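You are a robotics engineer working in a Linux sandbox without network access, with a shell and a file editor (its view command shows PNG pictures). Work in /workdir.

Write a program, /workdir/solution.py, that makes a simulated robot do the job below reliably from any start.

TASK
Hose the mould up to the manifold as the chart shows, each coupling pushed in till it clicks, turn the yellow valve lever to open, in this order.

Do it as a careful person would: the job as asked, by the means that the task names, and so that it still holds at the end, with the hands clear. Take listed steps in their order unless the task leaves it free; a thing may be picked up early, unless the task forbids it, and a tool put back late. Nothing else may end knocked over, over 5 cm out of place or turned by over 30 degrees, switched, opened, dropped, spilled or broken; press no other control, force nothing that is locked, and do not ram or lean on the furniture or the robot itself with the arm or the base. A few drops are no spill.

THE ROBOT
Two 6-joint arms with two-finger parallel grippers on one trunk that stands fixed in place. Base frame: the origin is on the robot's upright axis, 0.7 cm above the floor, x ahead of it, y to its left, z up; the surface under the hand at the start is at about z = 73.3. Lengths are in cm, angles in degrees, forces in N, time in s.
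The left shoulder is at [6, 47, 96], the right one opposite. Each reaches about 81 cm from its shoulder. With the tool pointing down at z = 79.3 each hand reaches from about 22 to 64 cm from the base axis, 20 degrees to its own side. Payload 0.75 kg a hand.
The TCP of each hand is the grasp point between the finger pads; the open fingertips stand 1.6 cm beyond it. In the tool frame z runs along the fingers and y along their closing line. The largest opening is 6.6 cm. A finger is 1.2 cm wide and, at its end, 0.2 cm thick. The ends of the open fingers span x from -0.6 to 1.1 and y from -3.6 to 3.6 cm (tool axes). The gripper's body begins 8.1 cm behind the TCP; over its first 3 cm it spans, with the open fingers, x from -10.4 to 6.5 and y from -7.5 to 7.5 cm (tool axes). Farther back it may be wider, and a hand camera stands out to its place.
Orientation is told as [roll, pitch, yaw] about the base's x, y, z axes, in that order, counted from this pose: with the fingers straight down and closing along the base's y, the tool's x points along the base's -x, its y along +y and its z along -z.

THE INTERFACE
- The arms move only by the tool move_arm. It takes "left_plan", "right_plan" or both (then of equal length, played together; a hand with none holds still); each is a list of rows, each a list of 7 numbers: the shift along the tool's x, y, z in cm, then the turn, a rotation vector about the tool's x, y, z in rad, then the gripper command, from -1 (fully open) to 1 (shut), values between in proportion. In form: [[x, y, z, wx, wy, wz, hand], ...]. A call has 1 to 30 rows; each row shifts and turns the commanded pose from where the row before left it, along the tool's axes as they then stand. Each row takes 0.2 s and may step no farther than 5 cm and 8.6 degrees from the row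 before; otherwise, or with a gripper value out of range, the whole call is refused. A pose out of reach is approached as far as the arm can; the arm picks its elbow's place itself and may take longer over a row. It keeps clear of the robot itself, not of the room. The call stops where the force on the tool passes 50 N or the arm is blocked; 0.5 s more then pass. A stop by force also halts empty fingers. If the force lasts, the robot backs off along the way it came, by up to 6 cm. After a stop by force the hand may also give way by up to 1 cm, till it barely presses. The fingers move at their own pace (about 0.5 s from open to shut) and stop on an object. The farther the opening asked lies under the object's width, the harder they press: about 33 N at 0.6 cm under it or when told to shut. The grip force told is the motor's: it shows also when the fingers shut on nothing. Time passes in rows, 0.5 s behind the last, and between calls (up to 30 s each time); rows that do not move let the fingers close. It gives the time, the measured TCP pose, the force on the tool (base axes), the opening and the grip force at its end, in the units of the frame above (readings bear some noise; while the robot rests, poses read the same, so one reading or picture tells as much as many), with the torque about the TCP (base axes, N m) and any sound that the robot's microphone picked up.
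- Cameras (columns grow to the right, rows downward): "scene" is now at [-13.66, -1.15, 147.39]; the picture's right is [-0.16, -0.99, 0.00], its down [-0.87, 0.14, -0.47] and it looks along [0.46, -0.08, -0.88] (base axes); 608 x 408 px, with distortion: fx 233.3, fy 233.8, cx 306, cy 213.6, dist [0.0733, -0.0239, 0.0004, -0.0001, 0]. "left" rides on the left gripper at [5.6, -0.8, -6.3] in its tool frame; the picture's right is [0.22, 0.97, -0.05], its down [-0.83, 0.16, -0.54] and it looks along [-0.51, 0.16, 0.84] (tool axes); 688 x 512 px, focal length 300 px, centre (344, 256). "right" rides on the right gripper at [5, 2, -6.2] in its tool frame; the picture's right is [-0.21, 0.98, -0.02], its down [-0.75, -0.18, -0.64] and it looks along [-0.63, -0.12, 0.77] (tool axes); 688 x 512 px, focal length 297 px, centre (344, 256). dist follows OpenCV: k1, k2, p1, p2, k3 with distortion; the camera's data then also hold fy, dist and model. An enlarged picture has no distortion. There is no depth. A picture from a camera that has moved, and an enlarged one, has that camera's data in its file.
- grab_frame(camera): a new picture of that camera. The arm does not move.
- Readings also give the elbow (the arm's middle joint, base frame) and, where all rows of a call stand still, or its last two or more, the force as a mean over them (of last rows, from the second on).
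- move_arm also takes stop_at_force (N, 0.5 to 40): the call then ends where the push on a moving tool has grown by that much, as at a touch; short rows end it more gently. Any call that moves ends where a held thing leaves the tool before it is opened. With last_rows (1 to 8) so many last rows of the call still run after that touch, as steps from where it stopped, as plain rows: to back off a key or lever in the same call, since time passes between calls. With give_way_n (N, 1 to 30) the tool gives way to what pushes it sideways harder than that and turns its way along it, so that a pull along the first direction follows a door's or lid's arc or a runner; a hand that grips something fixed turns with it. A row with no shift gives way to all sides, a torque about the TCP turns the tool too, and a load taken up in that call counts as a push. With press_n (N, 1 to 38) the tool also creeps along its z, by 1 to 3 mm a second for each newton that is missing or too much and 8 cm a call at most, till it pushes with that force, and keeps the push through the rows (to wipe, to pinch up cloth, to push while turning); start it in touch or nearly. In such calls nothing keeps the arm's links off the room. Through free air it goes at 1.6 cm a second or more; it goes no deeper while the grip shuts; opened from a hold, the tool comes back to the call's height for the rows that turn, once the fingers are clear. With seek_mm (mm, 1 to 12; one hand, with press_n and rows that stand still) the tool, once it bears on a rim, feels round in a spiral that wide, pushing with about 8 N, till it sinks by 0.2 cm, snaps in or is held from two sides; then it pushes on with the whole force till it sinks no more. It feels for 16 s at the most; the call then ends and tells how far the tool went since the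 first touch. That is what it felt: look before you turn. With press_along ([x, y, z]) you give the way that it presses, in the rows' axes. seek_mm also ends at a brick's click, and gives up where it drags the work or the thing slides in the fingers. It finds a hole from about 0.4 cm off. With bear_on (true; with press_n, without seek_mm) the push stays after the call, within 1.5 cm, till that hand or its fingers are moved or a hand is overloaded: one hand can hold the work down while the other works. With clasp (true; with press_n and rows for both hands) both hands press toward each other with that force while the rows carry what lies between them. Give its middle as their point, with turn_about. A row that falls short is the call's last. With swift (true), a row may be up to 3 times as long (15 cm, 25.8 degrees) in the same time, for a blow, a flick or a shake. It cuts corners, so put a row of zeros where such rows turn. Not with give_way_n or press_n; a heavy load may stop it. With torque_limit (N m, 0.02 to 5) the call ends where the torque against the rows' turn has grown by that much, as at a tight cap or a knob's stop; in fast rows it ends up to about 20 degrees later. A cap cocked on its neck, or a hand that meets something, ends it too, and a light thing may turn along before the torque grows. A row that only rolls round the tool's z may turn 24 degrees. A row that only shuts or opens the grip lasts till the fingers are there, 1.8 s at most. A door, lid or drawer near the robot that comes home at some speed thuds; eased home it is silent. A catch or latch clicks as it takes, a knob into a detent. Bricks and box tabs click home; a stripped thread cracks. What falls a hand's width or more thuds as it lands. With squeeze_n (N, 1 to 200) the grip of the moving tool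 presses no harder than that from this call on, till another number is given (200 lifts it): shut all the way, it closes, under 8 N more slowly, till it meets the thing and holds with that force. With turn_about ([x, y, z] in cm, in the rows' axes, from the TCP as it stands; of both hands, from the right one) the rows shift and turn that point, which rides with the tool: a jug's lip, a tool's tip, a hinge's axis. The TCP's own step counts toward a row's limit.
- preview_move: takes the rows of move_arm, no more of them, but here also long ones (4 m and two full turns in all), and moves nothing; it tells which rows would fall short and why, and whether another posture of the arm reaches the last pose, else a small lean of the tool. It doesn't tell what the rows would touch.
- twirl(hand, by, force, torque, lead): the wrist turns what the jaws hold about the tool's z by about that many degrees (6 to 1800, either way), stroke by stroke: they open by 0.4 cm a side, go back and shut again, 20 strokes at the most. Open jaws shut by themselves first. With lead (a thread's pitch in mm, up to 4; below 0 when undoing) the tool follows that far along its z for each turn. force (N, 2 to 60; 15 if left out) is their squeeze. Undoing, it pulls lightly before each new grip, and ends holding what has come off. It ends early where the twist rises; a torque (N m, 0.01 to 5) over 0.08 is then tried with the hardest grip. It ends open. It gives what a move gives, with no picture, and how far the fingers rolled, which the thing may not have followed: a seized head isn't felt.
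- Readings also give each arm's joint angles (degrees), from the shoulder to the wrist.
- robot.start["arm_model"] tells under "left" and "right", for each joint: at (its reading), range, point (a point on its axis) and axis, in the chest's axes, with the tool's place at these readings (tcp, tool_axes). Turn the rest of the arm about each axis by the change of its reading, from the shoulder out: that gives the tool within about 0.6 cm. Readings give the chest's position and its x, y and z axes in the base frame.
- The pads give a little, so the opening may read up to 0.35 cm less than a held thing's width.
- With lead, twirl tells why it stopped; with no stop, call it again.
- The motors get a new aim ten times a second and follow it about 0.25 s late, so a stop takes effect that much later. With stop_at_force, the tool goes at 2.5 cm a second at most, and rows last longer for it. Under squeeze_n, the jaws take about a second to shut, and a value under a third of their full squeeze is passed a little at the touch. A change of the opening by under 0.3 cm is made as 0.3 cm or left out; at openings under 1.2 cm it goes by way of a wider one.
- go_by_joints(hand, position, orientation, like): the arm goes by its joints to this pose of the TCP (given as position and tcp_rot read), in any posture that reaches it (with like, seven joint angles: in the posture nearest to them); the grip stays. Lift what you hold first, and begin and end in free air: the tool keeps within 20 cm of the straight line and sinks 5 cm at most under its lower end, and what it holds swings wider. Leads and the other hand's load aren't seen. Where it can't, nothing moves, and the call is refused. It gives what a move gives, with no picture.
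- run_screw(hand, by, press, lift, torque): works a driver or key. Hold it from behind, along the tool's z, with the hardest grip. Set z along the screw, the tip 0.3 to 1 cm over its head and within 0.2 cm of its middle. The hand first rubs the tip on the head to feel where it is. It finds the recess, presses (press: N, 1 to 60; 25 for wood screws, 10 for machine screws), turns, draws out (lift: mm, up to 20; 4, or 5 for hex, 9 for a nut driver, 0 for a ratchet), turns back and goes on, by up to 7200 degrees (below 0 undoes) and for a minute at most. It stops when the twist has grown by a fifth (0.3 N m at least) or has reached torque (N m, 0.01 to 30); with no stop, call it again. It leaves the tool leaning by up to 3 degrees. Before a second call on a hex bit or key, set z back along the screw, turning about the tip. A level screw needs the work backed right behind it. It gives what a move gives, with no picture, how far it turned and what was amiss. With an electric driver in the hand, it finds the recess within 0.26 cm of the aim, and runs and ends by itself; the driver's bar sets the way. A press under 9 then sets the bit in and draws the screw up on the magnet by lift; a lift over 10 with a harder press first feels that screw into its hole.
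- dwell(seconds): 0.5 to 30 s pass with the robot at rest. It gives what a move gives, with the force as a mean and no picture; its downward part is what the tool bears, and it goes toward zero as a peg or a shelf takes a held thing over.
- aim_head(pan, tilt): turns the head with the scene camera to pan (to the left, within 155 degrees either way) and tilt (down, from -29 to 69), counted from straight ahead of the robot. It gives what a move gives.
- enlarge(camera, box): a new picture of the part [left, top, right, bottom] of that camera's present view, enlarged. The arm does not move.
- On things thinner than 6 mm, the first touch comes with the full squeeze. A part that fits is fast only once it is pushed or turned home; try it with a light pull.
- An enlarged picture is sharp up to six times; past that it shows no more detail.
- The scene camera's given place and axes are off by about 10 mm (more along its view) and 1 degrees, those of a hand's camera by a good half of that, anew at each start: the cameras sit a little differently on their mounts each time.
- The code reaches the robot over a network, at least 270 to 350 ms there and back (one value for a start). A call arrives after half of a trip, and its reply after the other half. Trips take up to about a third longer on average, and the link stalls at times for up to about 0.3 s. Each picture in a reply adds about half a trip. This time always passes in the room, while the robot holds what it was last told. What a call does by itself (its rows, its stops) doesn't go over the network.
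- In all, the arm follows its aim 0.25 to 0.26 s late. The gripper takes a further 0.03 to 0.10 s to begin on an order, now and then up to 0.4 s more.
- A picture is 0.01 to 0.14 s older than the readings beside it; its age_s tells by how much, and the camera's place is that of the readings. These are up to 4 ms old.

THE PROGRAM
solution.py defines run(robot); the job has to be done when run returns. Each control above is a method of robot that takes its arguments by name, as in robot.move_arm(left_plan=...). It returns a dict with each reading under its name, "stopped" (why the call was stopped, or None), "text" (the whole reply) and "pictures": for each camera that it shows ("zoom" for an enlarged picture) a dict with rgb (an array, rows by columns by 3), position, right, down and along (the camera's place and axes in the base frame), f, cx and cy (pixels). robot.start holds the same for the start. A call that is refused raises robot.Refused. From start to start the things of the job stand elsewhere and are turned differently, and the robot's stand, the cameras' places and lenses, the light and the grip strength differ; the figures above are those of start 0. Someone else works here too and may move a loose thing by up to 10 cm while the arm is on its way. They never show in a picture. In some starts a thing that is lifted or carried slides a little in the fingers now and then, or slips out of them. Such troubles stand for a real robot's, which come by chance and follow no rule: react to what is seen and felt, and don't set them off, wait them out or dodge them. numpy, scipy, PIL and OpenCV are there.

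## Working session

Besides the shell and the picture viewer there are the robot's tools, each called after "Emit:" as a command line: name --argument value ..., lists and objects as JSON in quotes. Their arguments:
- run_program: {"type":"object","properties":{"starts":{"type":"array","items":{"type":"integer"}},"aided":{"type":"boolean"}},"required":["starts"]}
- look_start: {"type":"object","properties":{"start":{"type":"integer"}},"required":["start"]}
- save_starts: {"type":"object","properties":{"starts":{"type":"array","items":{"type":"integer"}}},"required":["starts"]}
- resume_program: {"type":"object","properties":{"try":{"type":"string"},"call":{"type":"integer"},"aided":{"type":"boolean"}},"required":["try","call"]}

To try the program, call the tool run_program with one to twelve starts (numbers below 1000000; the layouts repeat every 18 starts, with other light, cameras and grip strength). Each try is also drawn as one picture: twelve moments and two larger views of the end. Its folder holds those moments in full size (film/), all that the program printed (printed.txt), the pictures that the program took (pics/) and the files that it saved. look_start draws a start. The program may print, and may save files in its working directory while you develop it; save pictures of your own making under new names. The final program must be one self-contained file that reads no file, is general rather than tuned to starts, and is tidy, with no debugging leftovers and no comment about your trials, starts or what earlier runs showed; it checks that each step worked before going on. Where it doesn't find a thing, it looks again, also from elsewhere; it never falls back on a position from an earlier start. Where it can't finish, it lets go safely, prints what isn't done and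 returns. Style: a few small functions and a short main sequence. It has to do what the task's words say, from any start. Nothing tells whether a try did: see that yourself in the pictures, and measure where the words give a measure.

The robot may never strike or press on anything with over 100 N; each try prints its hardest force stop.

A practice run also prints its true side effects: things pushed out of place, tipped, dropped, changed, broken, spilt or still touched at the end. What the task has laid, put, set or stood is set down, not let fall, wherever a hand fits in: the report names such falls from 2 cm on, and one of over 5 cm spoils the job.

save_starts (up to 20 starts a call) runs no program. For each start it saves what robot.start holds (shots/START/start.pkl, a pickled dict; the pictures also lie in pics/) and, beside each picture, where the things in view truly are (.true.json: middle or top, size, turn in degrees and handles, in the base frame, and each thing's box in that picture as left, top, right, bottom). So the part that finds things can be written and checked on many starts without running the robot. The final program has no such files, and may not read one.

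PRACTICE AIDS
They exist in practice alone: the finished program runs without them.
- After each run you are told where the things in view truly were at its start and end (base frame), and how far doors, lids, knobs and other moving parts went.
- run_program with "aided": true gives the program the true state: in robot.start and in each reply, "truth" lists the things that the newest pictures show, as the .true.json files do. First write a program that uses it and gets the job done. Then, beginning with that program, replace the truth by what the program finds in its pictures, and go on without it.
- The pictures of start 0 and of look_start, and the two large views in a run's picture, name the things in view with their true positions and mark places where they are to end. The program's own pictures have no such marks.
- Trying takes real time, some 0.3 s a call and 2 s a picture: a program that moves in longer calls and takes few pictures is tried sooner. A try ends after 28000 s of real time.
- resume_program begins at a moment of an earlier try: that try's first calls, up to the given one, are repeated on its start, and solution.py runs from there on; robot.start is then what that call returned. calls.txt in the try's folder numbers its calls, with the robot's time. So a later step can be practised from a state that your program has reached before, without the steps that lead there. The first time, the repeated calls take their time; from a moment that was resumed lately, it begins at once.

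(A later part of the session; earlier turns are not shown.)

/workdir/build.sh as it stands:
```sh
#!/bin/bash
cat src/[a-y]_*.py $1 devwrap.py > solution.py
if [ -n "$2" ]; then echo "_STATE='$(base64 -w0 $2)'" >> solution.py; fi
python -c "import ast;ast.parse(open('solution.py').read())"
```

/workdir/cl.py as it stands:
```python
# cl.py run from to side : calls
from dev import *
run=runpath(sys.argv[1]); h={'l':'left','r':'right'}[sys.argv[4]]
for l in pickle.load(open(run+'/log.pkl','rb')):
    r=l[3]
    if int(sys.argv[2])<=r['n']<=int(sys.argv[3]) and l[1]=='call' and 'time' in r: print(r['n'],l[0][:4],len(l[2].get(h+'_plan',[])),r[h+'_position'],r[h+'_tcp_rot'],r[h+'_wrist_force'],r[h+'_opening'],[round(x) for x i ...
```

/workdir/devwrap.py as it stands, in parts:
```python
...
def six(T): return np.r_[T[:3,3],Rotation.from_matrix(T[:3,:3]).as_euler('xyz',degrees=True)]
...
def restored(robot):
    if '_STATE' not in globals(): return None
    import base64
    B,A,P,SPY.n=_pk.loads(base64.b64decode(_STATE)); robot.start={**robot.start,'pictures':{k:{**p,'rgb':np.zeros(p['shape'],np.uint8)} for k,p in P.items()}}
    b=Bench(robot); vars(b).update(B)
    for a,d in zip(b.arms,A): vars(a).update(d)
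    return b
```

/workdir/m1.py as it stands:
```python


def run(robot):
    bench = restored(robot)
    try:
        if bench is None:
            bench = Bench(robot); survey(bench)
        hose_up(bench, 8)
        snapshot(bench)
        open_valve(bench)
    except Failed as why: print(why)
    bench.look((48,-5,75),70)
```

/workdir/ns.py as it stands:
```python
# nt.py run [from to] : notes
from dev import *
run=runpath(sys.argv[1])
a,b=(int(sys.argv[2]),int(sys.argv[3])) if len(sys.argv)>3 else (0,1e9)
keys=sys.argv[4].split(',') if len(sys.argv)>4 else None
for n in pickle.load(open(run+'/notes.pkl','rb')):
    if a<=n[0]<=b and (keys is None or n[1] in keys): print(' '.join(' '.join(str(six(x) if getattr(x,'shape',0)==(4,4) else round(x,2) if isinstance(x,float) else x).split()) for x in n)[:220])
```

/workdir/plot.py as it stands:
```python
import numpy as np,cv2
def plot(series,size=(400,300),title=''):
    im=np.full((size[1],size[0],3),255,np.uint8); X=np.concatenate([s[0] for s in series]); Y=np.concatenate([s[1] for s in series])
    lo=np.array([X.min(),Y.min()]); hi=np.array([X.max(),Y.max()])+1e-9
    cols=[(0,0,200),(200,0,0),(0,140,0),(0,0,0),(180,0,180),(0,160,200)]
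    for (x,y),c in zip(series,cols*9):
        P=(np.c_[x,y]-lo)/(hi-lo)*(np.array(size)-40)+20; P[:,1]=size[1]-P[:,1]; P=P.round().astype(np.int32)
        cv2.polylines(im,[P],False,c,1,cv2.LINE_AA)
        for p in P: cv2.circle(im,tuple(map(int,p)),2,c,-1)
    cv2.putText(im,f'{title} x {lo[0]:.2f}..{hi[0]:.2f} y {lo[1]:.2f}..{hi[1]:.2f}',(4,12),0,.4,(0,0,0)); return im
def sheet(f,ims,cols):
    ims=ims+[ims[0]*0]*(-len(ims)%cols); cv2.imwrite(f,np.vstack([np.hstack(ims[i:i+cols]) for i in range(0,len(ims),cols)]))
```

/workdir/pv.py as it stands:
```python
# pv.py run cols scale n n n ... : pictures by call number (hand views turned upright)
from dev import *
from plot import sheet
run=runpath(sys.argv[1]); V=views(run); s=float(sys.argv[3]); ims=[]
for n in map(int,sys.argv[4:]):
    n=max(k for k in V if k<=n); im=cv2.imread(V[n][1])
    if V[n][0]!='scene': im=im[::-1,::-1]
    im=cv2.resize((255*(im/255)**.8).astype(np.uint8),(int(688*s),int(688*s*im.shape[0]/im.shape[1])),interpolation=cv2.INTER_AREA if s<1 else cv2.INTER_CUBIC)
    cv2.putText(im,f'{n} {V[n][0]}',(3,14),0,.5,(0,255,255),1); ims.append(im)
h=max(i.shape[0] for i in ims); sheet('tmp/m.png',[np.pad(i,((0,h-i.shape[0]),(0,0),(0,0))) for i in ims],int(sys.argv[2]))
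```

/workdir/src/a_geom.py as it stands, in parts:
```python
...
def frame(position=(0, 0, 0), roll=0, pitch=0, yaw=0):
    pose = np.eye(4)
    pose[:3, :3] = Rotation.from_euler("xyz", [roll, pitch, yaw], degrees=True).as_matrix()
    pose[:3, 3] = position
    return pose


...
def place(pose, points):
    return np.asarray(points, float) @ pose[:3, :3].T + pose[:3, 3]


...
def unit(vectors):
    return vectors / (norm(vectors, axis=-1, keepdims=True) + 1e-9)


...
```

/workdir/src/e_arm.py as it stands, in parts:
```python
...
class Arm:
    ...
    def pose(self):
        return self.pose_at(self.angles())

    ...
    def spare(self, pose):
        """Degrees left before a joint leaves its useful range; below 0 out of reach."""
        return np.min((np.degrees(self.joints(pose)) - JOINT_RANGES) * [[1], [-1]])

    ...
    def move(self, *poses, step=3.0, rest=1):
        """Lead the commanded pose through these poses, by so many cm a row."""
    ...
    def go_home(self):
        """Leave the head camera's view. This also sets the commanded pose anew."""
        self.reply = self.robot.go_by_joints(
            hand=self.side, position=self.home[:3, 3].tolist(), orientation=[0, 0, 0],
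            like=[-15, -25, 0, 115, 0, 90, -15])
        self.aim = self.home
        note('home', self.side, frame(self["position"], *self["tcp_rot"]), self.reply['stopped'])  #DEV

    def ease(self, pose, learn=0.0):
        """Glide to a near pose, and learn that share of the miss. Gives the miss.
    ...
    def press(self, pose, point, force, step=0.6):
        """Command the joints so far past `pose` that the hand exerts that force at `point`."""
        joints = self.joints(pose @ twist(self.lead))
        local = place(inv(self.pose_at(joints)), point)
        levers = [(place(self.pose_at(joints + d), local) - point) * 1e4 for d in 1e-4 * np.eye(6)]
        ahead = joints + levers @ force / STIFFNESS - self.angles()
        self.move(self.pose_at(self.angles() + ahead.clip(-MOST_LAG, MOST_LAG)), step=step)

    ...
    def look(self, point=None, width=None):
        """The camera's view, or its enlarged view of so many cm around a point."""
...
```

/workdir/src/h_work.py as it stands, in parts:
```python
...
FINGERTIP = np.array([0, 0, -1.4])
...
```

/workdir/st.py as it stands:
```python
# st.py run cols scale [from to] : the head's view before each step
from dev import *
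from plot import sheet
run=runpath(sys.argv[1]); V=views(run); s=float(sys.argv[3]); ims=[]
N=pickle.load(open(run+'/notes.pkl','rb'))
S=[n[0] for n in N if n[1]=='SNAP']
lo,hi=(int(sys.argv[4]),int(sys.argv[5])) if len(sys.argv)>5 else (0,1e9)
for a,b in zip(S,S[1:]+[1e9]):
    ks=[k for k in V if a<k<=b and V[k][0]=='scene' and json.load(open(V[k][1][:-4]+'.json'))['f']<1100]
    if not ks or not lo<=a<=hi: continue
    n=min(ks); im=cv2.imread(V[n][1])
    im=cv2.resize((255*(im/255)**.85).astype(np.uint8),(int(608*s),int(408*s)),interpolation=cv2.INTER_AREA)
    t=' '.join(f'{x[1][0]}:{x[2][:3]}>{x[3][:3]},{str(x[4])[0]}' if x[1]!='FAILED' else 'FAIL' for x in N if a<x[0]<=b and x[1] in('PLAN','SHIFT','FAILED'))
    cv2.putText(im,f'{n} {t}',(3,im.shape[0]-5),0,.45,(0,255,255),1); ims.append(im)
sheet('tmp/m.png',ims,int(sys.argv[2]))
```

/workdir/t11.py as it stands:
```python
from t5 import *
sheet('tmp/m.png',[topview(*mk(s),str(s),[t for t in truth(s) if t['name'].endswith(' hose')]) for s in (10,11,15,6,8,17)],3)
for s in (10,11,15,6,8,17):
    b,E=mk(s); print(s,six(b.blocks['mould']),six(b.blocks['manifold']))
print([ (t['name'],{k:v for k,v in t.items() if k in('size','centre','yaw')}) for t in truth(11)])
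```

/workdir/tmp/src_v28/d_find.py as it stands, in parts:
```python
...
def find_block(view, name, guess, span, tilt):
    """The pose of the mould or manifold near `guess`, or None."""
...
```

```bash
cd /workdir && cp solution.py tmp/final_v1.py; cp -r src tmp/src_v32; cat t5.py m4.py; rm -f tmp/m.png; python t11.py | cut -c1-900
```

```text
from t2 import *
from plot import sheet
S=4.0
def P(p): return (int((42-p[1])*S),int((76-p[0])*S))
C={'red':(0,0,220),'blue':(220,60,0),'black':(0,0,0)}
def topview(b,E,title='',hoses=()):
    im=np.full((int(58*S),int(92*S),3),235,np.uint8)
    for n in SOLIDS:
        lo,hi=SOLIDS[n][0]; c=place(b.blocks[n],[(lo[0],lo[1],0),(hi[0],lo[1],0),(hi[0],hi[1],0),(lo[0],hi[1],0)])
        cv2.fillPoly(im,[np.array([P(p) for p in c])],(150,150,150))
    for n,c in zip(PORTS,['red','blue','blue','black','black','red']): cv2.line(im,P(b.port(n)[:3,3]),P(place(b.port(n),(-5,0,0))),C[c],1,cv2.LINE_AA)
    for c in E:
        for e in E[c]: cv2.arrowedLine(im,P(place(e,(-3,0,0))),P(place(e,(3,0,0))),C[c],3,cv2.LINE_AA,0,.3)
    for h in hoses:
        p=np.array(h['corners']); i=np.argsort(p[:,0]); a,bb=sorted(i[2:],key=lambda k:p[k,1]); c,d=sorted(i[:2],key=lambda k:p[k,1])
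        cv2.polylines(im,[np.array([P(p[k]) for k in(a,c,d,bb)])],False,C[h['name'].split()[0]],1,cv2.LINE_AA)
    for a in b.arms: cv2.circle(im,P(a.shoulder),int(60*S),(0,160,0),1,cv2.LINE_AA)
    cv2.putText(im,title,(3,14),0,.5,(0,0,0),1); cv2.rectangle(im,(0,0),im.shape[1::-1],(0,0,0)); return im
if __name__=='__main__':
    sheet('tmp/m.png',[topview(*mk(s),str(s),[t for t in truth(s) if t['name'].endswith(' hose')]) for s in range(18)],5)

ATTEMPTS=6
def run(robot):
    bench=restored(robot); L,R=bench.arms; M=bench.blocks['mould']; Q=M[:3,:3]; a=R
    def tr():
        v=bench.look(M[:3,3],45); p=find_block(v,'mould',M@frame((1,0,0),yaw=-5),3,1); print('seen',p is not None and six(inv(M)@p))
    NAIL=(0.05,0,-1.4); Y,Z=10,0
    at=lambda p,t: M@frame(p,pitch=-t)@frame(np.negative(NAIL))
    t=16; a.jaws=0; a.move(at((-4,Y,14),t),at((-4,Y,Z+1),t)); a.lead=np.zeros(6); a.ease(at((-2.3,Y,Z),t),learn=1); a.ease(at((-.3,Y,Z),t)); a.lead*=0
    S=np.array([-1,1,-1])
    for i in range(7):
        way=a.pose()[:3,:3].T@Q@unit(np.array((1,.15,.2)))*S
        rows=[[0,0,0,0,-.012*(i>0),0,1]]*(6 if i else 15)
        a.reply=robot.move_arm(right_plan=rows,press_n=36,press_along=way.tolist(),turn_about=(NAIL*S).tolist())
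        got=-Q.T@a['wrist_force']; print(a.reply['time'],place(inv(M)@a.pose(),NAIL),round(six(inv(M)@a.pose())[4],1),got.round(),Q.T@a['torque'],a['joint angles'][1::2],a.reply['stopped'],{k:v for k,v in a.reply.items() if 'press' in k})
        if i==1: print([l for l in a.reply['text'].split('\n') if not l.startswith(('left_','right_','chest','head'))])
        if a.reply['stopped']: break
    robot.move_arm(right_plan=[[*(a.pose()[:3,:3].T@Q@(-1,0,.3)*S),0,0,0,1]]*10+[[*(a.pose()[:3,:3].T@(0,0,2)*S),0,0,0,1]]*6); a.go_home()
    tr()
10 [ 59.38 -22.95  79.4    0.     0.    50.  ] [48.58  4.1  79.4   0.    0.    2.12]
11 [ 54.01 -18.61  78.8    0.     0.    43.  ] [51.54 10.75 78.8   0.    0.    1.06]
15 [ 56.93 -16.06  78.6    0.     0.    58.  ] [49.91 13.84 78.6   0.    0.   -5.29]
6 [ 59.76 -18.69  79.5    0.     0.    71.  ] [49.1  8.8 79.5  0.   0.   0. ]
8 [ 55.5   -6.86  78.8    0.     0.   -55.  ] [49.96 11.58 78.8   0.    0.    6.34]
17 [ 54.68  -9.58  79.9    0.     0.   -28.  ] [47.67  7.88 79.9   0.    0.   -6.34]
[('black hose', {'centre': [30.3, 22.7, 73.9]}), ('black coupling', {'centre': [39.9, 18.4, 74.2], 'size': [1.8, 1.8, 5.2], 'yaw': -143.0}), ('black coupling', {'centre': [35.8, 12.9, 74.2], 'size': [1.8, 1.8, 5.2], 'yaw': -126.0}), ('red hose', {'centre': [29.0, 0.3, 73.8]}), ('red coupling', {'centre': [40.1, 3.8, 74.2], 'size': [1.8, 1.8, 5.2], 'yaw': -132.0}), ('red coupling', {'centre': [39.3, -9.5, 74.2], 'size': [1.8, 1.8, 5.2], 'yaw': -86.0}), ('blue hose', {'centre': [30.1, -21.9, 73.9]}), ('blue coupling', {'centre': [40.3, -22.3, 74.2], 'size': [1.8, 1.8, 5.2], 'yaw': -141.0}), ('blue coupling', {'centre': [36.8, -34.4, 74.2], 'size': [1.8, 1.8, 5.2], 'yaw': -130.0}), ('yellow valve lever', {'centre': [54.2, 12.1, 83.3]}), ('steel mould',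 {'centre': [59.5, -13.5, 78.6], 'size': [26.0, 15.0, 10.6], 'yaw': -47.0})]
```

View /workdir/tmp/m.png

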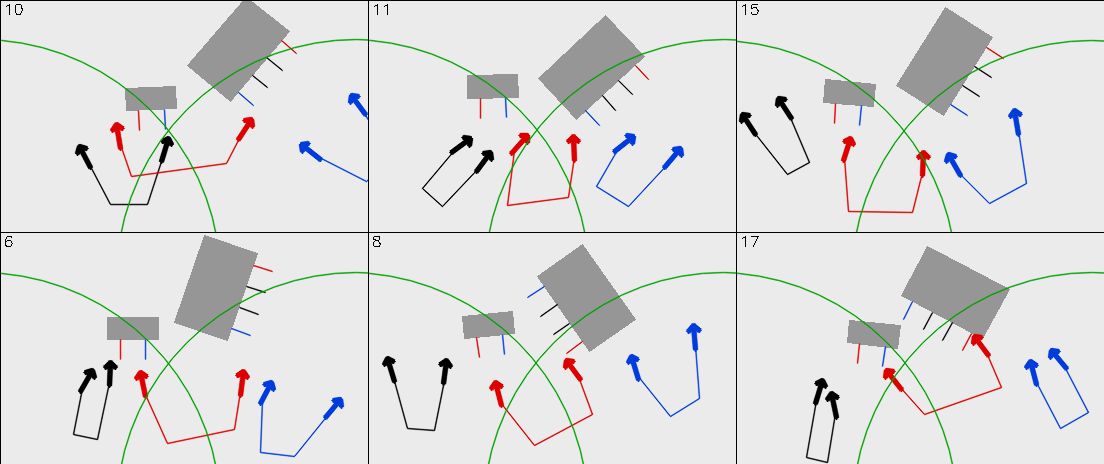

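```bash
cd /workdir && cat runs/020_*/printed.txt | cut -c1-120; ls runs/016_start11/state4*; cat > m5.py <<'E'

def run(robot):
    bench=restored(robot); L,R=bench.arms; M=bench.blocks['mould']; Q=M[:3,:3]; a=R
    def tr():
        v=bench.look(M[:3,3],45); p=find_block(v,'mould',M@frame((1,0,0),yaw=-5),3,1); print('seen',p is not None and six(inv(M)@p))
    tr()
    at=lambda p,t: M@frame(p,pitch=-t)@frame(-FINGERTIP)
    t=20; Y,Z=10.3,0.5; a.jaws=0; a.move(at((-4,Y,14),t),at((-4,Y,Z+1),t)); a.lead=np.zeros(6); a.ease(at((-2.3,Y,Z),t),learn=1); a.ease(at((-.1,Y,Z),t))
    F=10; way=Q@unit(np.array((1,.3,.1)))
    for i in range(14):
        T=a.pose() if i==0 else T
        a.press(T,place(T,FINGERTIP),F*way,step=.2); f=norm(a['wrist_force'])
        print(F,place(inv(M)@a.pose(),FINGERTIP),-Q.T@a['wrist_force'])
        if f>44: break
        F+=np.clip(.5*(48-f),1,8)
    for i in range(5):
        a.reply=robot.dwell(seconds=30); print(a.reply['time'],place(inv(M)@a.pose(),FINGERTIP),-Q.T@a['wrist_force'])
    a.move(at((-3,Y,Z),t),at((-4,Y,14),t),step=1); a.go_home()
    tr()
E
./build.sh m5.py runs/016_start11/state46.pkl
```

```text
seen [ 0.03 -0.05 -0.    0.03 -0.03  0.16] 0.9493243243243243
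12.690359803323432 3.344892888470447
-2.1017423798842936 0.5397655283941595
right 15 [-0.67 11.72 -0.74] [-20.    -2.46   6.3 ]
left 15 [13.55 14.01  2.29] [-9.7  31.76  7.9 ]
right 33 [-0.62 11.72 -0.74] [-32.52 -10.08   4.1 ]
left 28 [13.59 13.99  2.25] [-15.39  34.3    3.6 ]
right 41 [-0.27 12.09 -0.44] [-37.53 -12.4    6.1 ]
left 39 [14.03 13.88  2.23] [-17.68  34.92  -1.  ]
right 47 [-0.15 12.3  -0.32] [-43.86 -13.35   4.3 ]
stopped in row 4 (left hand): the arm was blocked (hand on something outside); the command
left 24 [15.05 13.91  2.36] [-1.2   7.38  6.  ]
right 57 [-0.17 12.39 -0.31] [-8.65 -3.3   2.  ]
left 40 [15.04 13.87  2.3 ] [-15.39  25.17  -8.9 ]
seen [ 0.16  0.06 -0.    0.02 -0.03 -0.8 ] 0.9695945945945946
runs/016_start11/state417.pkl
runs/016_start11/state439.pkl
runs/016_start11/state46.pkl
runs/016_start11/state461.pkl
runs/016_start11/state484.pkl
```

Emit:
resume_program --try "016_start11" --call 46 --aided true

```text
start 11: the program ran to its end; ended at 263 s after 16 calls; force stops 0; side effects: none; picture: runs/033_start11/film.png
truly, at the start (base frame, cm): black hose middle [30.3, 22.7, 73.9]; black coupling middle [39.9, 18.4, 74.2], turned -143.0 degrees; black coupling middle [35.8, 12.9, 74.2], turned -126.0 degrees; red hose middle [29.0, 0.3, 73.8]; red coupling middle [40.1, 3.8, 74.2], turned -132.0 degrees; red coupling middle [39.3, -9.5, 74.2], turned -86.0 degrees; blue hose middle [30.1, -21.9, 73.9]; blue coupling middle [40.3, -22.3, 74.2], turned -141.0 degrees; blue coupling middle [36.8, -34.4, 74.2], turned -130.0 degrees; yellow valve lever middle [54.2, 12.1, 83.3], turned to 0.0 degrees (shut 0.0, open 90.0); steel mould middle [59.5, -13.5, 78.6], turned -47.0 degrees
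truly, at the end (base frame, cm): black hose middle [30.3, 22.7, 73.9]; black coupling middle [39.9, 18.4, 74.2], turned -143.0 degrees; black coupling middle [35.8, 12.9, 74.2], turned -126.0 degrees; red hose middle [29.0, 0.3, 73.8]; red coupling middle [40.1, 3.8, 74.2], turned -132.0 degrees; red coupling middle [39.3, -9.5, 74.2], turned -86.0 degrees; blue hose middle [30.1, -21.9, 73.9]; blue coupling middle [40.3, -22.3, 74.2], turned -141.0 degrees; blue coupling middle [36.8, -34.4, 74.2], turned -130.0 degrees; yellow valve lever middle [54.2, 12.1, 83.3], turned to 0.0 degrees (shut 0.0, open 90.0)
truly, parts that move: yellow valve lever turns from 0 (shut) to 90 (open) degrees: 0 at the start, 0 to 0 on the way, 0 at the end
seen [ 0.13 -0.21 -0.19 -0.13 -0.09  0.08]
10 [-0.2  11.63  0.07] [15.41  0.45 -5.2 ]
18.0 [-0.19 11.65  0.08] [25.8   2.54 -1.9 ]
26.0 [-0.16 11.66  0.1 ] [24.06  5.52 -2.3 ]
34.0 [-0.15 11.67  0.11] [45.45  6.97  1.4 ]
131.7 [-0.15 11.67  0.11] [47.07  6.96  1.3 ]
162.5 [-0.14 11.68  0.12] [46.71  7.3   1.2 ]
193.3 [-0.14 11.67  0.12] [45.92  7.62  2.  ]
224.2 [-0.14 11.68  0.12] [44.93  7.58  1.2 ]
255.0 [-0.14 11.68  0.12] [46.02  6.85  1.5 ]
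seen [ 0.14 -0.2  -0.19 -0.13 -0.09  0.03]
```

```bash
cd /workdir && python su.py 16.11 16.6 | cut -c1-1500; rm -f tmp/m.png; python st.py 16.11 3 0.7 340 520; ls runs | tr '\n' ' '
```

```text
016_start11 @46 shift black l t16 | @65 shift black l t22 | @84 RET l1.0 t16 F28 STOP | @116 shift red r t22 | @135 ? FAIL coupling to a free spot | @139 shift blue r t22 dn3 [ 0.3 -0.1 -0.1] | @163 FLO l0.8 t16 dn3 [ 0.7 -0.2 -0.2] op3.26 FAIL coupling was not gripped | @182 shift blue r t22 | @204 FLO l0.3 t4 dn3 [-0.1 -0.2 0.6] op3.26 FAIL coupling was not gripped | @223 FLO l0.3 t4 runs22/10 FAIL es not go into port FLOW | @300 ? FAIL coupling to a free spot | @304 ? FAIL coupling to a free spot | @308 1 r0.1 t28 STOP FAIL he right arm was stopped | @321 shift blue l t28 | @340 1 r0.9 t16 F24 | @371 2 r-1.0 t4 FAIL coupling to a free spot | @394 2 r-1.0 t4 FAIL coupling to a free spot | @417 2 r-1.0 t4 FAIL coupling to a free spot | @439 2 r-1.0 t4 FAIL coupling to a free spot | @461 3 r-1.0 t4 FAIL coupling to a free spot | @484 3 r-1.0 t4 FAIL coupling to a free spot | @507 3 r-1.0 t4 FAIL coupling to a free spot | @529 lever [89, 0]
016_start6 @40 shift black l t28 | @59 RET l1.0 t16 F20 | @90 FLO r0.4 t16 F20 STOP | @122 1 r1.0 t16 F24 | @160 2 r0.9 t16 F20 | @194 3 r0.7 t16 F20 | @225 4 r0.4 t16 STOP FAIL he right arm was stopped | @244 4 r-2.3 t28 FAIL coupling to a free spot | @249 4 r-2.2 t28 FAIL coupling to a free spot | @253 4 r-2.1 t28 FAIL coupling to a free spot | @259 lever [88, 1]
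002_start1 003_start0 004_start0 005_start1 005_start2 005_start6 005_start8 006_start3 006_start4 006_start7 007_start3 008_start3 009_start3 010_start3 011_start3 012_start3 013_start3 014_start3 015_start0 015_start13 015_start2 015_start3 016_start0 016_start11 016_start13 016_start2 016_start4 016_start6 017_start11 018_start11 019_start6 020_start11 021_start1 021_start12 021_start4 021_start5 022_start11 023_start11 024_start11 025_start11 026_start11 027_start11 028_start0 028_start13 028_start14 028_start16 028_start7 028_start9 029_start9 030_start0 031_start13 031_start14 031_start16 031_start2 031_start3 031_start7 032_start22 032_start23 033_start11 
```

View /workdir/tmp/m.png

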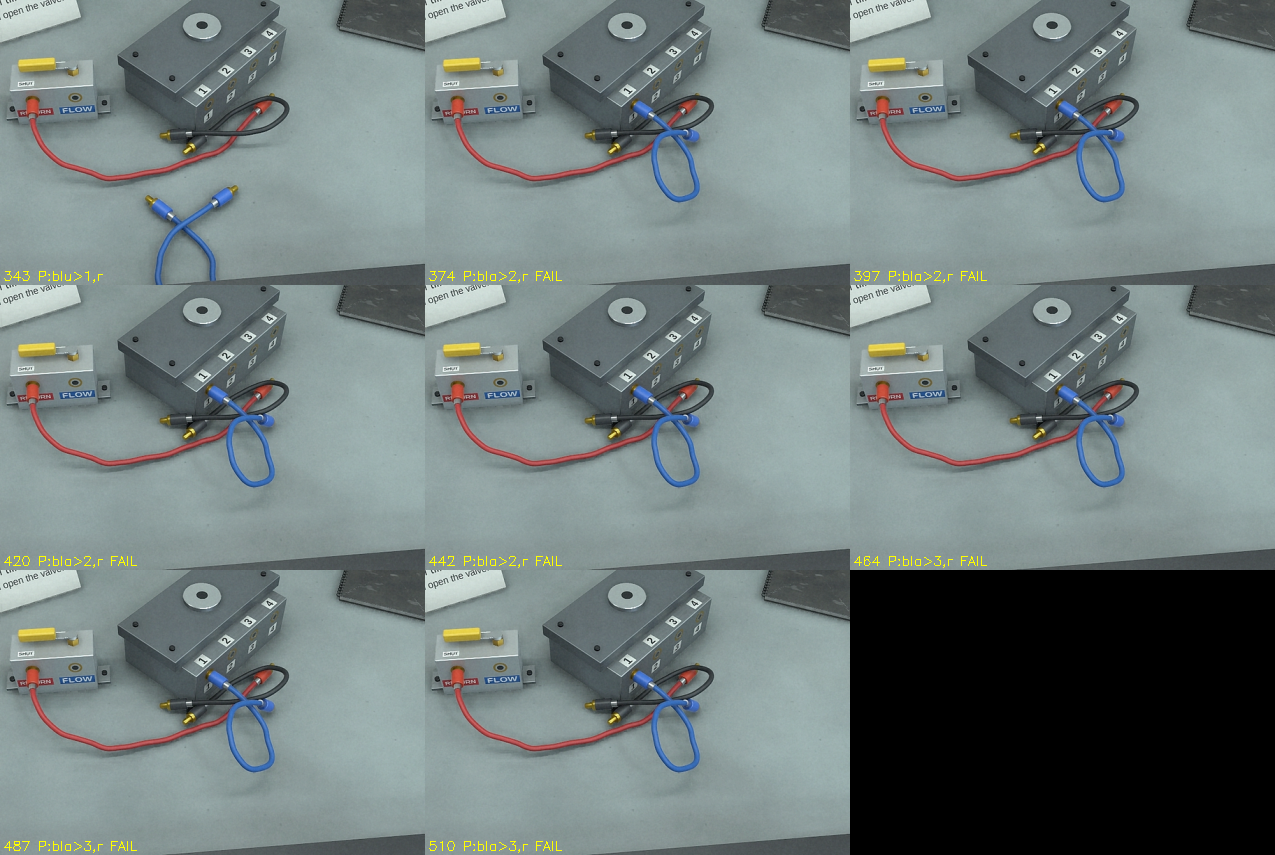

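```bash
cd /workdir && sed -i 's/hose_up(bench, 8)/hose_up(bench, 5)/' m1.py; ./build.sh m1.py; python ns.py 16.6 225 244 STOP,route,heard,sight | cut -c1-200; python cl.py 16.6 236 243 r
```

```text
240 STOP ['stopped in row 9 (right hand): the force on the tool passed its limit at 59 N (the readings are from after the stop); the commanded pose is now the measured one']
236 move 1 [40.5, -24.99, 78.53] [1.7, -13.1, -74.3] [2.8, 1.4, 4.3] 3.25 [39, 30, 0, 104, -16, 51, 124] 
237 move 6 [40.55, -25.5, 75.89] [1.6, -13.1, -74.1] [1.2, 1.6, 4.6] 3.25 [38, 34, 0, 104, -18, 47, 125] 
238 move 1 [40.58, -25.53, 75.89] [1.7, -13.2, -74.2] [0.3, 0.0, 3.9] 1.67 [38, 34, 0, 104, -18, 47, 125] 
239 move 30 [57.93, -25.24, 82.88] [-8.9, -20.0, 45.7] [-18.1, 6.1, 1.3] 1.77 [23, 37, 0, 83, -1, 38, -20] 
240 move 10 [61.87, -21.87, 82.19] [-20.0, -18.9, 72.7] [-2.9, -0.2, 7.7] 2.26 [24, 44, 0, 72, 0, 36, -45] stopped in row 9 (right hand): the force on the tool passed 
241 move 6 [60.78, -21.94, 82.61] [-20.7, -19.9, 75.0] [9.7, 10.6, 3.6] 2.2 [24, 42, 0, 77, 2, 33, -49] 
242 move 1 [61.49, -24.27, 82.35] [-21.1, -18.5, 74.4] [7.2, 3.9, 1.4] 3.29 [22, 42, 0, 77, 2, 33, -50] 
243 move 11 [59.65, -25.0, 94.89] [-20.7, -17.3, 76.1] [2.9, 0.1, -7.0] 3.29 [22, 29, 0, 74, 1, 51, -52] 
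```

Emit:
run_program --starts '[10,11]' --aided true

```text
start 10: the program ran to its end; ended at 805 s after 416 calls; force stops 3, the hardest at 68 N; side effects: wt red hose b was dropped, not set down; picture: runs/034_start10/film.png
truly, at the start (base frame, cm): black hose middle [28.4, 9.8, 74.8]; black coupling middle [37.1, 20.9, 74.8], turned -61.0 degrees; black coupling middle [38.8, 0.6, 74.8], turned -108.0 degrees; red hose middle [33.3, -2.5, 74.4]; red coupling middle [42.3, 12.4, 74.8], turned -79.0 degrees; red coupling middle [44.0, -19.5, 74.8], turned -123.0 degrees; blue hose middle [36.6, -48.9, 74.4]; blue coupling middle [38.3, -35.4, 74.8], turned -38.0 degrees; blue coupling middle [50.0, -47.4, 74.8], turned -53.0 degrees; yellow valve lever middle [51.2, 5.5, 83.9], turned to 0.0 degrees (shut 0.0, open 90.0); steel mould middle [64.2, -17.2, 79.2], turned -40.0 degrees
truly, at the end (base frame, cm): black hose middle [51.7, -31.6, 77.9]; black coupling middle [60.7, -25.7, 79.5], turned 140.0 degrees; black coupling middle [56.3, -22.1, 79.4], turned 138.0 degrees; red hose middle [38.5, -10.0, 76.2]; red coupling middle [46.8, 7.3, 79.5], turned -89.0 degrees; red coupling middle [26.7, -17.4, 74.8], turned -167.0 degrees; blue hose middle [41.2, -12.1, 77.6]; blue coupling middle [47.0, 0.8, 79.5], turned -86.0 degrees; blue coupling middle [52.0, -18.5, 79.5], turned -42.0 degrees; yellow valve lever middle [51.2, 5.5, 83.9], turned to 0.0 degrees (shut 0.0, open 90.0); red tape gun middle [37.2, 79.1, 76.8], turned 6.0 degrees
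truly, parts that move: yellow valve lever turns from 0 (shut) to 90 (open) degrees: 0 at the start, 0 to 0 on the way, 0 at the end
Port 3: the coupling did not click in port 3.
Port RETURN: the red coupling is not where it was seen.
Port 4: the right arm was stopped.
Port 3: the coupling did not click in port 3.
Port 3: the coupling did not click in port 3.
no hose is in port 3, 2, 4

start 11: the program ran to its end; ended at 685 s after 369 calls; force stops 1, the hardest at 50 N; side effects: none; picture: runs/034_start11/film.png
truly, at the start (base frame, cm): black hose middle [30.3, 22.7, 73.9]; black coupling middle [39.9, 18.4, 74.2], turned -143.0 degrees; black coupling middle [35.8, 12.9, 74.2], turned -126.0 degrees; red hose middle [29.0, 0.3, 73.8]; red coupling middle [40.1, 3.8, 74.2], turned -132.0 degrees; red coupling middle [39.3, -9.5, 74.2], turned -86.0 degrees; blue hose middle [30.1, -21.9, 73.9]; blue coupling middle [40.3, -22.3, 74.2], turned -141.0 degrees; blue coupling middle [36.8, -34.4, 74.2], turned -130.0 degrees; yellow valve lever middle [54.2, 12.1, 83.3], turned to 0.0 degrees (shut 0.0, open 90.0); steel mould middle [59.5, -13.5, 78.6], turned -47.0 degrees
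truly, at the end (base frame, cm): black hose middle [45.5, -26.4, 77.0]; black coupling middle [51.1, -17.4, 78.9], turned -47.0 degrees; black coupling middle [54.9, -21.6, 78.9], turned -47.0 degrees; red hose middle [36.3, 4.3, 75.3]; red coupling middle [49.9, 14.0, 78.9], turned -89.0 degrees; red coupling middle [42.0, 0.5, 74.2], turned 4.0 degrees; blue hose middle [39.8, -4.4, 77.2]; blue coupling middle [47.2, -13.4, 78.9], turned 132.0 degrees; blue coupling middle [49.9, 7.5, 78.9], turned 92.0 degrees; yellow valve lever middle [54.2, 12.1, 83.3], turned to 0.0 degrees (shut 0.0, open 90.0)
truly, parts that move: yellow valve lever turns from 0 (shut) to 90 (open) degrees: 0 at the start, 0 to 0 on the way, 0 at the end
Port 4: the right arm was stopped.
Port 4: the right arm was stopped.
no hose is in port 4
```

```bash
cd /workdir && python su.py 34
```

```text
034_start10 @40 3 r0.6 t28 F8 FAIL did not click in port 3 | @78 3 r0.8 t16 F16 | @111 2 r0.9 t16 F20 | @145 shift red r t22 FAIL is not where it was seen | @153 TUG red r t16 op0.63 | @166 shift red r t22 | @185 RET l0.9 t16 h17 F20 | @216 FLO r0.6 t16 F20 | @247 1 r1.0 t16 F24 | @280 TUG red l t22 op0.55 | @293 4 r0.6 t16 STOP FAIL he right arm was stopped | @324 TUG black r t22 op0.0 LOST2 STOP | @364 ? F40 STOP FAIL did not click in port 3 | @388 ? F36 STOP FAIL did not click in port 3
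034_start11 @46 shift black l t22 | @67 3 r1.0 t16 F20 | @100 2 r1.0 t16 F28 | @133 shift red r t28 | @155 RET l1.0 t16 F20 | @186 shift blue r t16 | @205 FLO l0.7 t22 F24 | @237 1 r0.9 t16 F28 | @271 TUG red l t22 op0.65 | @284 4 r0.9 t16 STOP FAIL he right arm was stopped | @312 4 r0.9 t16 h26 STOP FAIL he right arm was stopped | @340 TUG red r t28 op0.0 | @353 TUG red r t28 op0.65
```

```bash
cd /workdir && python ns.py 34.11 298 340 STOP,run,heard,route | cut -c1-170; python ns.py 34.10 305 364 STOP,run,heard,route,LOST | cut -c1-170; python ns.py 34.10 55 78 run,push,heard; rm -f tmp/m.png; python pv.py 34.11 3 0.6 287 303 331; cp tmp/m.png tmp/m1.png; python pv.py 34.10 3 0.6 312 326 327;  python -c "
import cv2,numpy as np
cv2.imwrite('tmp/m.png',np.vstack([cv2.imread('tmp/m1.png'),cv2.imread('tmp/m.png')]))"
```

```text
302 run -1 [-0.18 3.75 -0.34 2.34 0.51 0.38] [-17.9, 3.8, 7.3]
304 STOP ['stopped in row 4 (right hand): the arm was blocked; the commanded pose is now the measured one']
305 route [ 52.66 -25.48 87.9 ] [ 55.22 -23.77 87.9 ] [39.77 -4.05 87.9 ] 41.25
325 route [39.71 -5. 87.9 ] [ 56.24 -16.91 87.9 ] [ 54.77 -28.81 87.9 ] 31.18
330 run -1 [-0.8 3.71 -0.56 2.05 1.67 0.79] [-28.8, -3.9, 10.9]
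333 STOP ['stopped in row 5 (right hand): the force on the tool passed its limit at 50 N (the readings are from after the stop); the commanded pose is now the measured on
334 route [ 53.17 -25.27 87.9 ] [ 55.61 -21.18 87.9 ] [40.05 -5.09 87.9 ] 36.0
306 route [41.17 -8.31 88.79] [ 63.72 -22.95 88.79] [ 62.26 -31.59 88.79] 40.25
311 run -1 [ -0.22 3.29 -0.84 -14.11 0.38 1.19] [-31.6, -2.4, 17.0]
314 run -0.6 [ 0.42 2.65 -0.96 -16.71 0.41 2.58] [-42.1, -0.3, 18.4]
316 STOP ['stopped in row 4 (right hand): the arm was blocked; the commanded pose is now the measured one']
317 route [ 61.09 -28.03 88.79] [ 60.27 -21.22 88.79] [41.45 -8.41 88.79] 32.46
326 LOST 2
326 LOST 3
332 STOP [None, 'row 7 (row 7: joint 2 at its end (1 is at the shoulder); short by 2.7 cm and 1.0 degrees)']
59 run -1 [-1.55 0.44 -0.91 0.81 0.91 0.16] [-13.6, -3.2, 1.4]
62 run -0.6 [-0.61 -0.03 -0.05 -0.1 0.1 -0.22] [-14.7, -2.7, 1.1]
65 run -0.6 [-0.84 0.14 0.15 0.28 -0.11 -0.1 ] [-11.7, -1.9, 4.1]
68 run 0.9 [ 0.77 -0.05 -0.04 0.21 0.14 -0.15] [-11.4, -1.7, 4.2]
69 push 8 [1.79 1.6 0.08 0.59 0.07 1.09] [-8.8, -2.5, 0.2]
```

View /workdir/tmp/m.png

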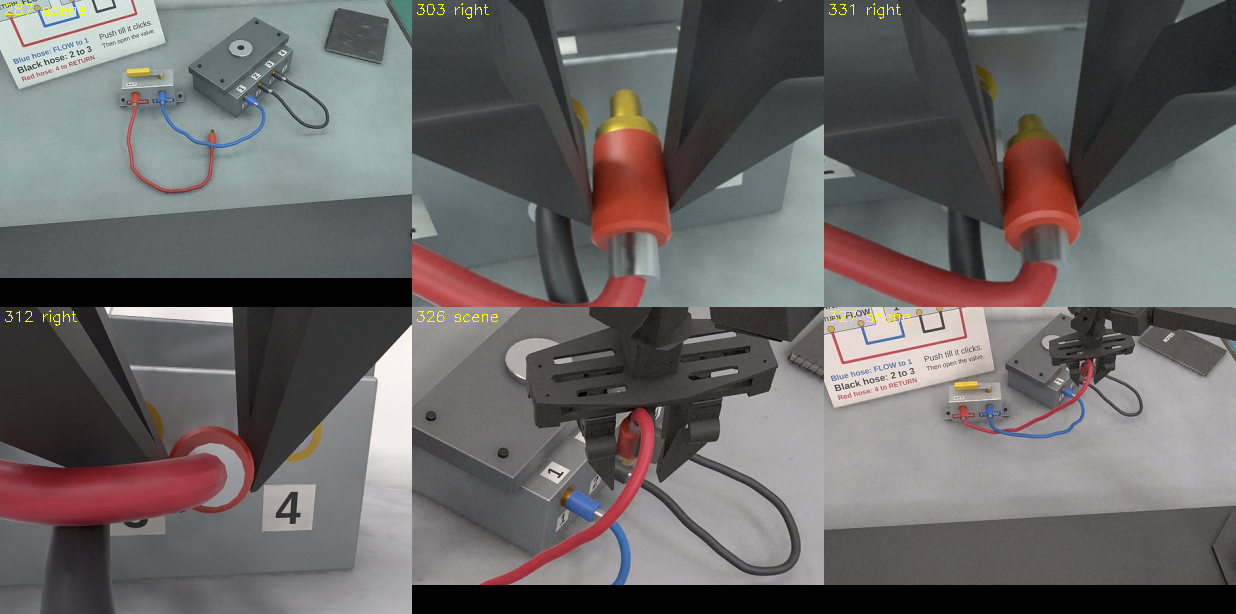

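```bash
cd /workdir && cat > m5.py <<'E'

def run(robot):
    bench=restored(robot); L,R=bench.arms; M=bench.blocks['mould']; Q=M[:3,:3]; a=R; S=np.array([-1,1,-1])
    at=lambda y,z: M@frame((1.2,y,z),yaw=-90)@frame(pitch=-20)@frame(-FINGERTIP)
    print(a.spare(at(12,0)))
    a.jaws=0; a.move(at(17,16),at(17,1)); a.lead=np.zeros(6); a.ease(at(14,.5),learn=1); a.ease(at(11.5,.5))
    def show(t): print(t,a.reply['time'],place(inv(M)@a.pose(),FINGERTIP),(-Q.T@a['wrist_force']).round(1),(a.reply['stopped'] or '')[:90],{k:v for k,v in a.reply.items() if 'press' in k or 'bear' in k})
    show('touch')
    def pn(n,F,**k):
        way=a.pose()[:3,:3].T@Q@(0,-1,0)*S
        a.reply=robot.move_arm(right_plan=[[0,0,0,0,0,0,1]]*n,press_n=F,press_along=way.tolist(),**k); show(f'press {k}')
    for i in range(3): pn(20,24)
    print([l for l in a.reply['text'].split('\n') if not l.startswith(('left_','right_','chest','head'))])
    a.reply=robot.dwell(seconds=1); show('dwell')
    for i in range(2): pn(20,24,bear_on=True)
    a.reply=robot.dwell(seconds=1); show('dwell')
    a.reply=robot.move_arm(right_plan=[[*(a.pose()[:3,:3].T@Q@(0,1.5,0)*S),0,0,0,1]]*10+[[*(a.pose()[:3,:3].T@(0,0,2)*S),0,0,0,1]]*6); show('off'); a.go_home()
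E
./build.sh m5.py runs/016_start11/state46.pkl
```

```text
(no output)
```

Emit:
resume_program --try "016_start11" --call 46

```text
start 11: the program ran to its end; ended at 120 s after 12 calls; force stops 0; side effects: none; picture: runs/035_start11/film.png
truly, at the start (base frame, cm): black hose middle [30.3, 22.7, 73.9]; black coupling middle [39.9, 18.4, 74.2], turned -143.0 degrees; black coupling middle [35.8, 12.9, 74.2], turned -126.0 degrees; red hose middle [29.0, 0.3, 73.8]; red coupling middle [40.1, 3.8, 74.2], turned -132.0 degrees; red coupling middle [39.3, -9.5, 74.2], turned -86.0 degrees; blue hose middle [30.1, -21.9, 73.9]; blue coupling middle [40.3, -22.3, 74.2], turned -141.0 degrees; blue coupling middle [36.8, -34.4, 74.2], turned -130.0 degrees; yellow valve lever middle [54.2, 12.1, 83.3], turned to 0.0 degrees (shut 0.0, open 90.0); steel mould middle [59.5, -13.5, 78.6], turned -47.0 degrees
truly, at the end (base frame, cm): black hose middle [30.3, 22.7, 73.9]; black coupling middle [39.9, 18.4, 74.2], turned -143.0 degrees; black coupling middle [35.8, 12.9, 74.2], turned -126.0 degrees; red hose middle [29.0, 0.3, 73.8]; red coupling middle [40.1, 3.8, 74.2], turned -132.0 degrees; red coupling middle [39.3, -9.5, 74.2], turned -86.0 degrees; blue hose middle [30.1, -21.9, 73.9]; blue coupling middle [40.3, -22.3, 74.2], turned -141.0 degrees; blue coupling middle [36.8, -34.4, 74.2], turned -130.0 degrees; yellow valve lever middle [54.2, 12.1, 83.3], turned to 0.0 degrees (shut 0.0, open 90.0)
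truly, parts that move: yellow valve lever turns from 0 (shut) to 90 (open) degrees: 0 at the start, 0 to 0 on the way, 0 at the end
14.269656197447404
touch 90.6 [ 1.   13.22 -0.3 ] [-14.5  -6.8   6.6]  {}
press {} 94.0 [ 1.02 13.17 -0.26] [2.2 0.2 0.4] stopped in row 13 (right hand): the arm was blocked (hand on something outside); the comma {}
press {} 97.9 [ 1.13 13.12 -0.48] [-3.8 -1.1 -0.6] stopped in row 16 (right hand): the arm was blocked (hand on something outside); the comma {}
press {} 101.9 [ 1.13 13.02 -0.48] [-6.1 -0.7 -1.1] stopped in row 17 (right hand): the arm was blocked; the commanded pose is now the measure {}
['time: 101.9', "right joints allow a turn about the tool's z of: [90.0, -250.0]", 'stops so far: 3', 'stopped in row 17 (right hand): the arm was blocked; the commanded pose is now the measured one']
dwell 103.7 [ 1.13 13.03 -0.48] [-2.2 -1.4 -1.1]  {}
press {'bear_on': True} 107.6 [ 1.02 12.94 -0.96] [ 0.9  0.7 -1. ] stopped in row 16 (right hand): the arm was blocked (hand on something outside); the comma {}
press {'bear_on': True} 111.5 [ 0.92 12.89 -1.28] [-2.5 -0.2 -0.7] stopped in row 16 (right hand): the arm was blocked (hand on something outside); the comma {}
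dwell 113.3 [ 0.92 12.87 -1.28] [-6.  -1.  -0.3]  {}
off 117.3 [ 0.95 27.18  9.63] [-0.3  0.4  6.5]  {}
```

```bash
cd /workdir && for r in 022 023 024 025 026; do echo "== $r"; sed -n '/^def run(robot)/,/^import pickle/p' runs/${r}_*/solution.py | grep -v "^import\|^$\|def tr\|bench.look\|restored\|def run" | cut -c1-210 | head -14; wc -l runs/${r}_*/printed.txt | cut -c1-4; tail -n 5 runs/${r}_*/printed.txt | cut -c1-130; done 2>&1 | head -100
```

```text
== 022
    at={R:lambda x,z: M@frame((x,9.8,z-1.5),pitch=-25), L:lambda x,z: M@frame((7,11.5,0.3),yaw=-90)@frame((x-.8,0,z),pitch=-65)}
    way={R:M[:3,:3]@unit(np.array((.97,.1,0.2))),L:M[:3,:3]@unit(np.array((0.1,-.4,.9)))}
    for a in(R,L):
        print(a.spare(at[a](-1,0)),clearances(bench,place(at[a](-4,0),hand_points(0))).min())
        a.jaws=0; a.move(at[a](-5,15),at[a](-4,1)); a.lead=np.zeros(6); a.ease(at[a](-2.5,0),learn=1); print(a.ease(at[a](-.6,0)))
    T={a:a.pose() for a in(R,L)}; F={R:10,L:15}
    def push(a):
        a.press(T[a],T[a][:3,3],F[a]*way[a])
        print(a.side,round(F[a]),six(inv(M)@a.pose())[:3],M[:3,:3].T@a['wrist_force']); return norm(a['wrist_force'])
    try:
        for i in range(4): F[L]+=np.clip(.7*(44-push(L)),-5,12)
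        for i in range(7): F[R]+=np.clip(.7*(47-push(R)),-5,9)
    except Stopped: print(L.reply['stopped'],R.reply['stopped'])
    tr()
14 r
right 19 [-0.77 10.45 -1.8 ] [-27.22  -0.54   3.2 ]
right 28 [-0.75 10.97 -1.8 ] [-35.73  -0.02   1.4 ]
None stopped in row 4 (right hand): the force on the tool passed its limit at 50 N (the readings are from after the stop); the com
seen [-0.28 -0.12 -0.    0.01  0.01  2.21] 0.12162162162162163
seen [ 0.04 -0.05 -0.    0.02 -0.03  0.11] 0.9493243243243243
== 023
    at={R:lambda x,z: M@frame((x,9.8,z-1.5),pitch=-25), L:lambda x,z: M@frame((8,11.5,1.2),yaw=-90)@frame((x-.8,0,z),pitch=-68)}
    for a in(R,L):
        a.jaws=0; a.move(at[a](-5,15),at[a](-5,1)); a.lead=np.zeros(6); a.ease(at[a](-3.5,0),learn=1); print(a.ease(at[a](-1,0))); a.lead*=0
    T={a:a.pose() for a in(R,L)}; F={R:np.zeros(3),L:np.zeros(3)}
    def push(a,want):
        F[a]+=np.clip(.6*(want+Q.T@a['wrist_force']),-10,10)
        a.press(T[a],T[a][:3,3],Q@F[a])
        print(a.side,F[a].round(),six(inv(M)@a.pose())[:3],-Q.T@a['wrist_force'])
    try:
        F[L]+=(0,-15,10)
        for i in range(8): push(L,np.array((0,-20,42)))
        F[R]+=(10,0,0)
        for i in range(9): push(R,np.array((45,3,12)))
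    except Stopped: print(L.reply['stopped'],R.reply['stopped'])
18 r
    self.move(pose @ twist(self.lead), step=0.6)
    ~~~~~~~~~^^^^^^^^^^^^^^^^^^^^^^^^^^^^^^^^^^^
  File "solution.py", line 615, in move
    raise Stopped(f"the {self.side} arm was stopped")
<run_path>.Stopped: the left arm was stopped
== 024
    NAIL=(0.05,0,-1.4)
    at=lambda p,t: M@frame(p,pitch=-t)@frame(np.negative(NAIL))
    a.jaws=0; a.move(at((-4,9.8,14),15),at((-4,9.8,0),15)); a.lead=np.zeros(6); a.ease(at((-2.5,9.8,-1),15),learn=1); print(a.ease(at((-.3,9.8,-1),15))); a.lead*=0
    way=unit(np.array((1,0,.3))); F=np.zeros(3); t=15
    try:
        for i in range(22):
            got=-Q.T@a['wrist_force']; nail=place(inv(M)@a.pose(),NAIL)
            print(t,F.round(),nail,round(six(inv(M)@a.pose())[4],1),got,round(norm(got)),a['joint angles'][1::2])
            F+=np.clip(.5*(45*way-got),-8,8)
            if norm(got)>38: t+=2
            T=at((nail[0],9.8,-1),t)
            if t>45: break
            a.press(T,place(T,NAIL),Q@F)
    except Stopped: print(a.reply['stopped'])
11 r
17 [34.  0. 19.] [-0.19  9.64 -1.15] -16.6 [22.11  0.91  5.9 ] 23 [38.5, 86.7, 37.6]
17 [42. -0. 23.] [-0.19  9.64 -1.14] -16.6 [29.49  0.49  8.6 ] 31 [38.5, 86.7, 37.5]
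17 [49. -1. 25.] [-0.19  9.63 -1.14] -16.6 [46.24  0.91  9.2 ] 47 [38.5, 86.7, 37.5]
stopped in row 3 (right hand): the arm was blocked (hand on something outside); the commanded pose is now the measured one
seen [ 0.1  -0.16 -0.14 -0.09 -0.12  0.1 ]
== 025
    NAIL=(0.05,0,-1.4); Y,Z=11.8,3.5
    at=lambda p,t: M@frame(p,pitch=-t)@frame(np.negative(NAIL))
    t=22; a.jaws=0; a.move(at((-1,Y,14),t),at((-1,Y,Z+1),t)); a.lead=np.zeros(6); a.ease(at((.5,Y,Z),t),learn=1); print(a.ease(at((2.5,Y,Z),t))); a.lead*=0
    way=unit(np.array((1,0,.1))); F=15
    try:
        for i in range(30):
            got=-Q.T@a['wrist_force']; nail=place(inv(M)@a.pose(),NAIL)
            print(t,round(F),nail,round(six(inv(M)@a.pose())[4],1),got.round(),round(norm(got)),np.degrees(a.joints(a.aim)+a.offsets-a.angles())[[1,2,4]])
            F+=np.clip(.4*(45-norm(got)),-6,6)
            if i>2: t+=1
            T=at((nail[0],Y,Z),t)
            if t>45: break
            a.press(T,place(T,NAIL),Q@way*F)
    except Stopped: print(a.reply['stopped'])
14 r
27 61 [ 2.72 11.59  2.52] -25.2 [13.  0. -4.] 14 [-3.92 -2.84 -6.3 ]
28 67 [ 2.7  11.62  2.27] -25.8 [10.  0. -0.] 10 [-4.46 -3.09 -6.99]
29 73 [ 2.75 11.83  1.87] -27.2 [16.  1. 11.] 20 [-5.06 -3.9  -6.26]
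stopped in row 3 (right hand): the arm was blocked (hand on something outside); the commanded pose is now the measured one
seen [ 0.11 -0.17 -0.15 -0.1  -0.11  0.09]
== 026
    NAIL=(0.05,0,-1.4); Y,Z=9.8,-1
    at=lambda p,t: M@frame(p,pitch=-t)@frame(np.negative(NAIL))
    t=28; a.jaws=0; a.move(at((-4,Y,14),t),at((-4,Y,Z+1),t)); a.lead=np.zeros(6); a.ease(at((-2.3,Y,Z),t),learn=1); a.ease(at((-.3,Y,Z),t)); a.lead*=0
    q=a.angles()
    for d in [(-1,-2,-1.5),(-1.2,-2.6,-2.2),0,(-1.2,-2.6,-3.2),(-1.2,-2.6,-4.2),0,(-1.2,-2.6,-5.2),(-1.2,-2.6,-6.2),0,(-1.2,-2.6,-2.2),(-2.2,-2.6,-2.2),(-3.2,-2.6,-2.2),0,(-1,-2,-1.5)]:
        if d==0: a.move(rest=10)
        else: a.move(a.pose_at(q+np.radians([0,d[0],d[1],0,d[2],0])),step=.6)
    a.move(at((-4,Y,Z+1),25),step=1);a.move(at((-4,Y,15),25),step=1.5); a.go_home()
    global SPY
    SPY=_Spy(robot); np.set_printoptions(precision=2,suppress=True,linewidth=200)
    try: _run(SPY)
    finally:
        _pk.dump(SPY.log,open('log.pkl','wb')); _pk.dump(_notes,open('notes.pkl','wb'))
        open('notes.txt','w').write('\n'.join(' '.join(' '.join(str(six(x) if getattr(x,'shape',0)==(4,4) else round(x,2) if isinstance(x,float) else x).split()) for x in n) for n in _notes)+'\n')
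0 ru
```

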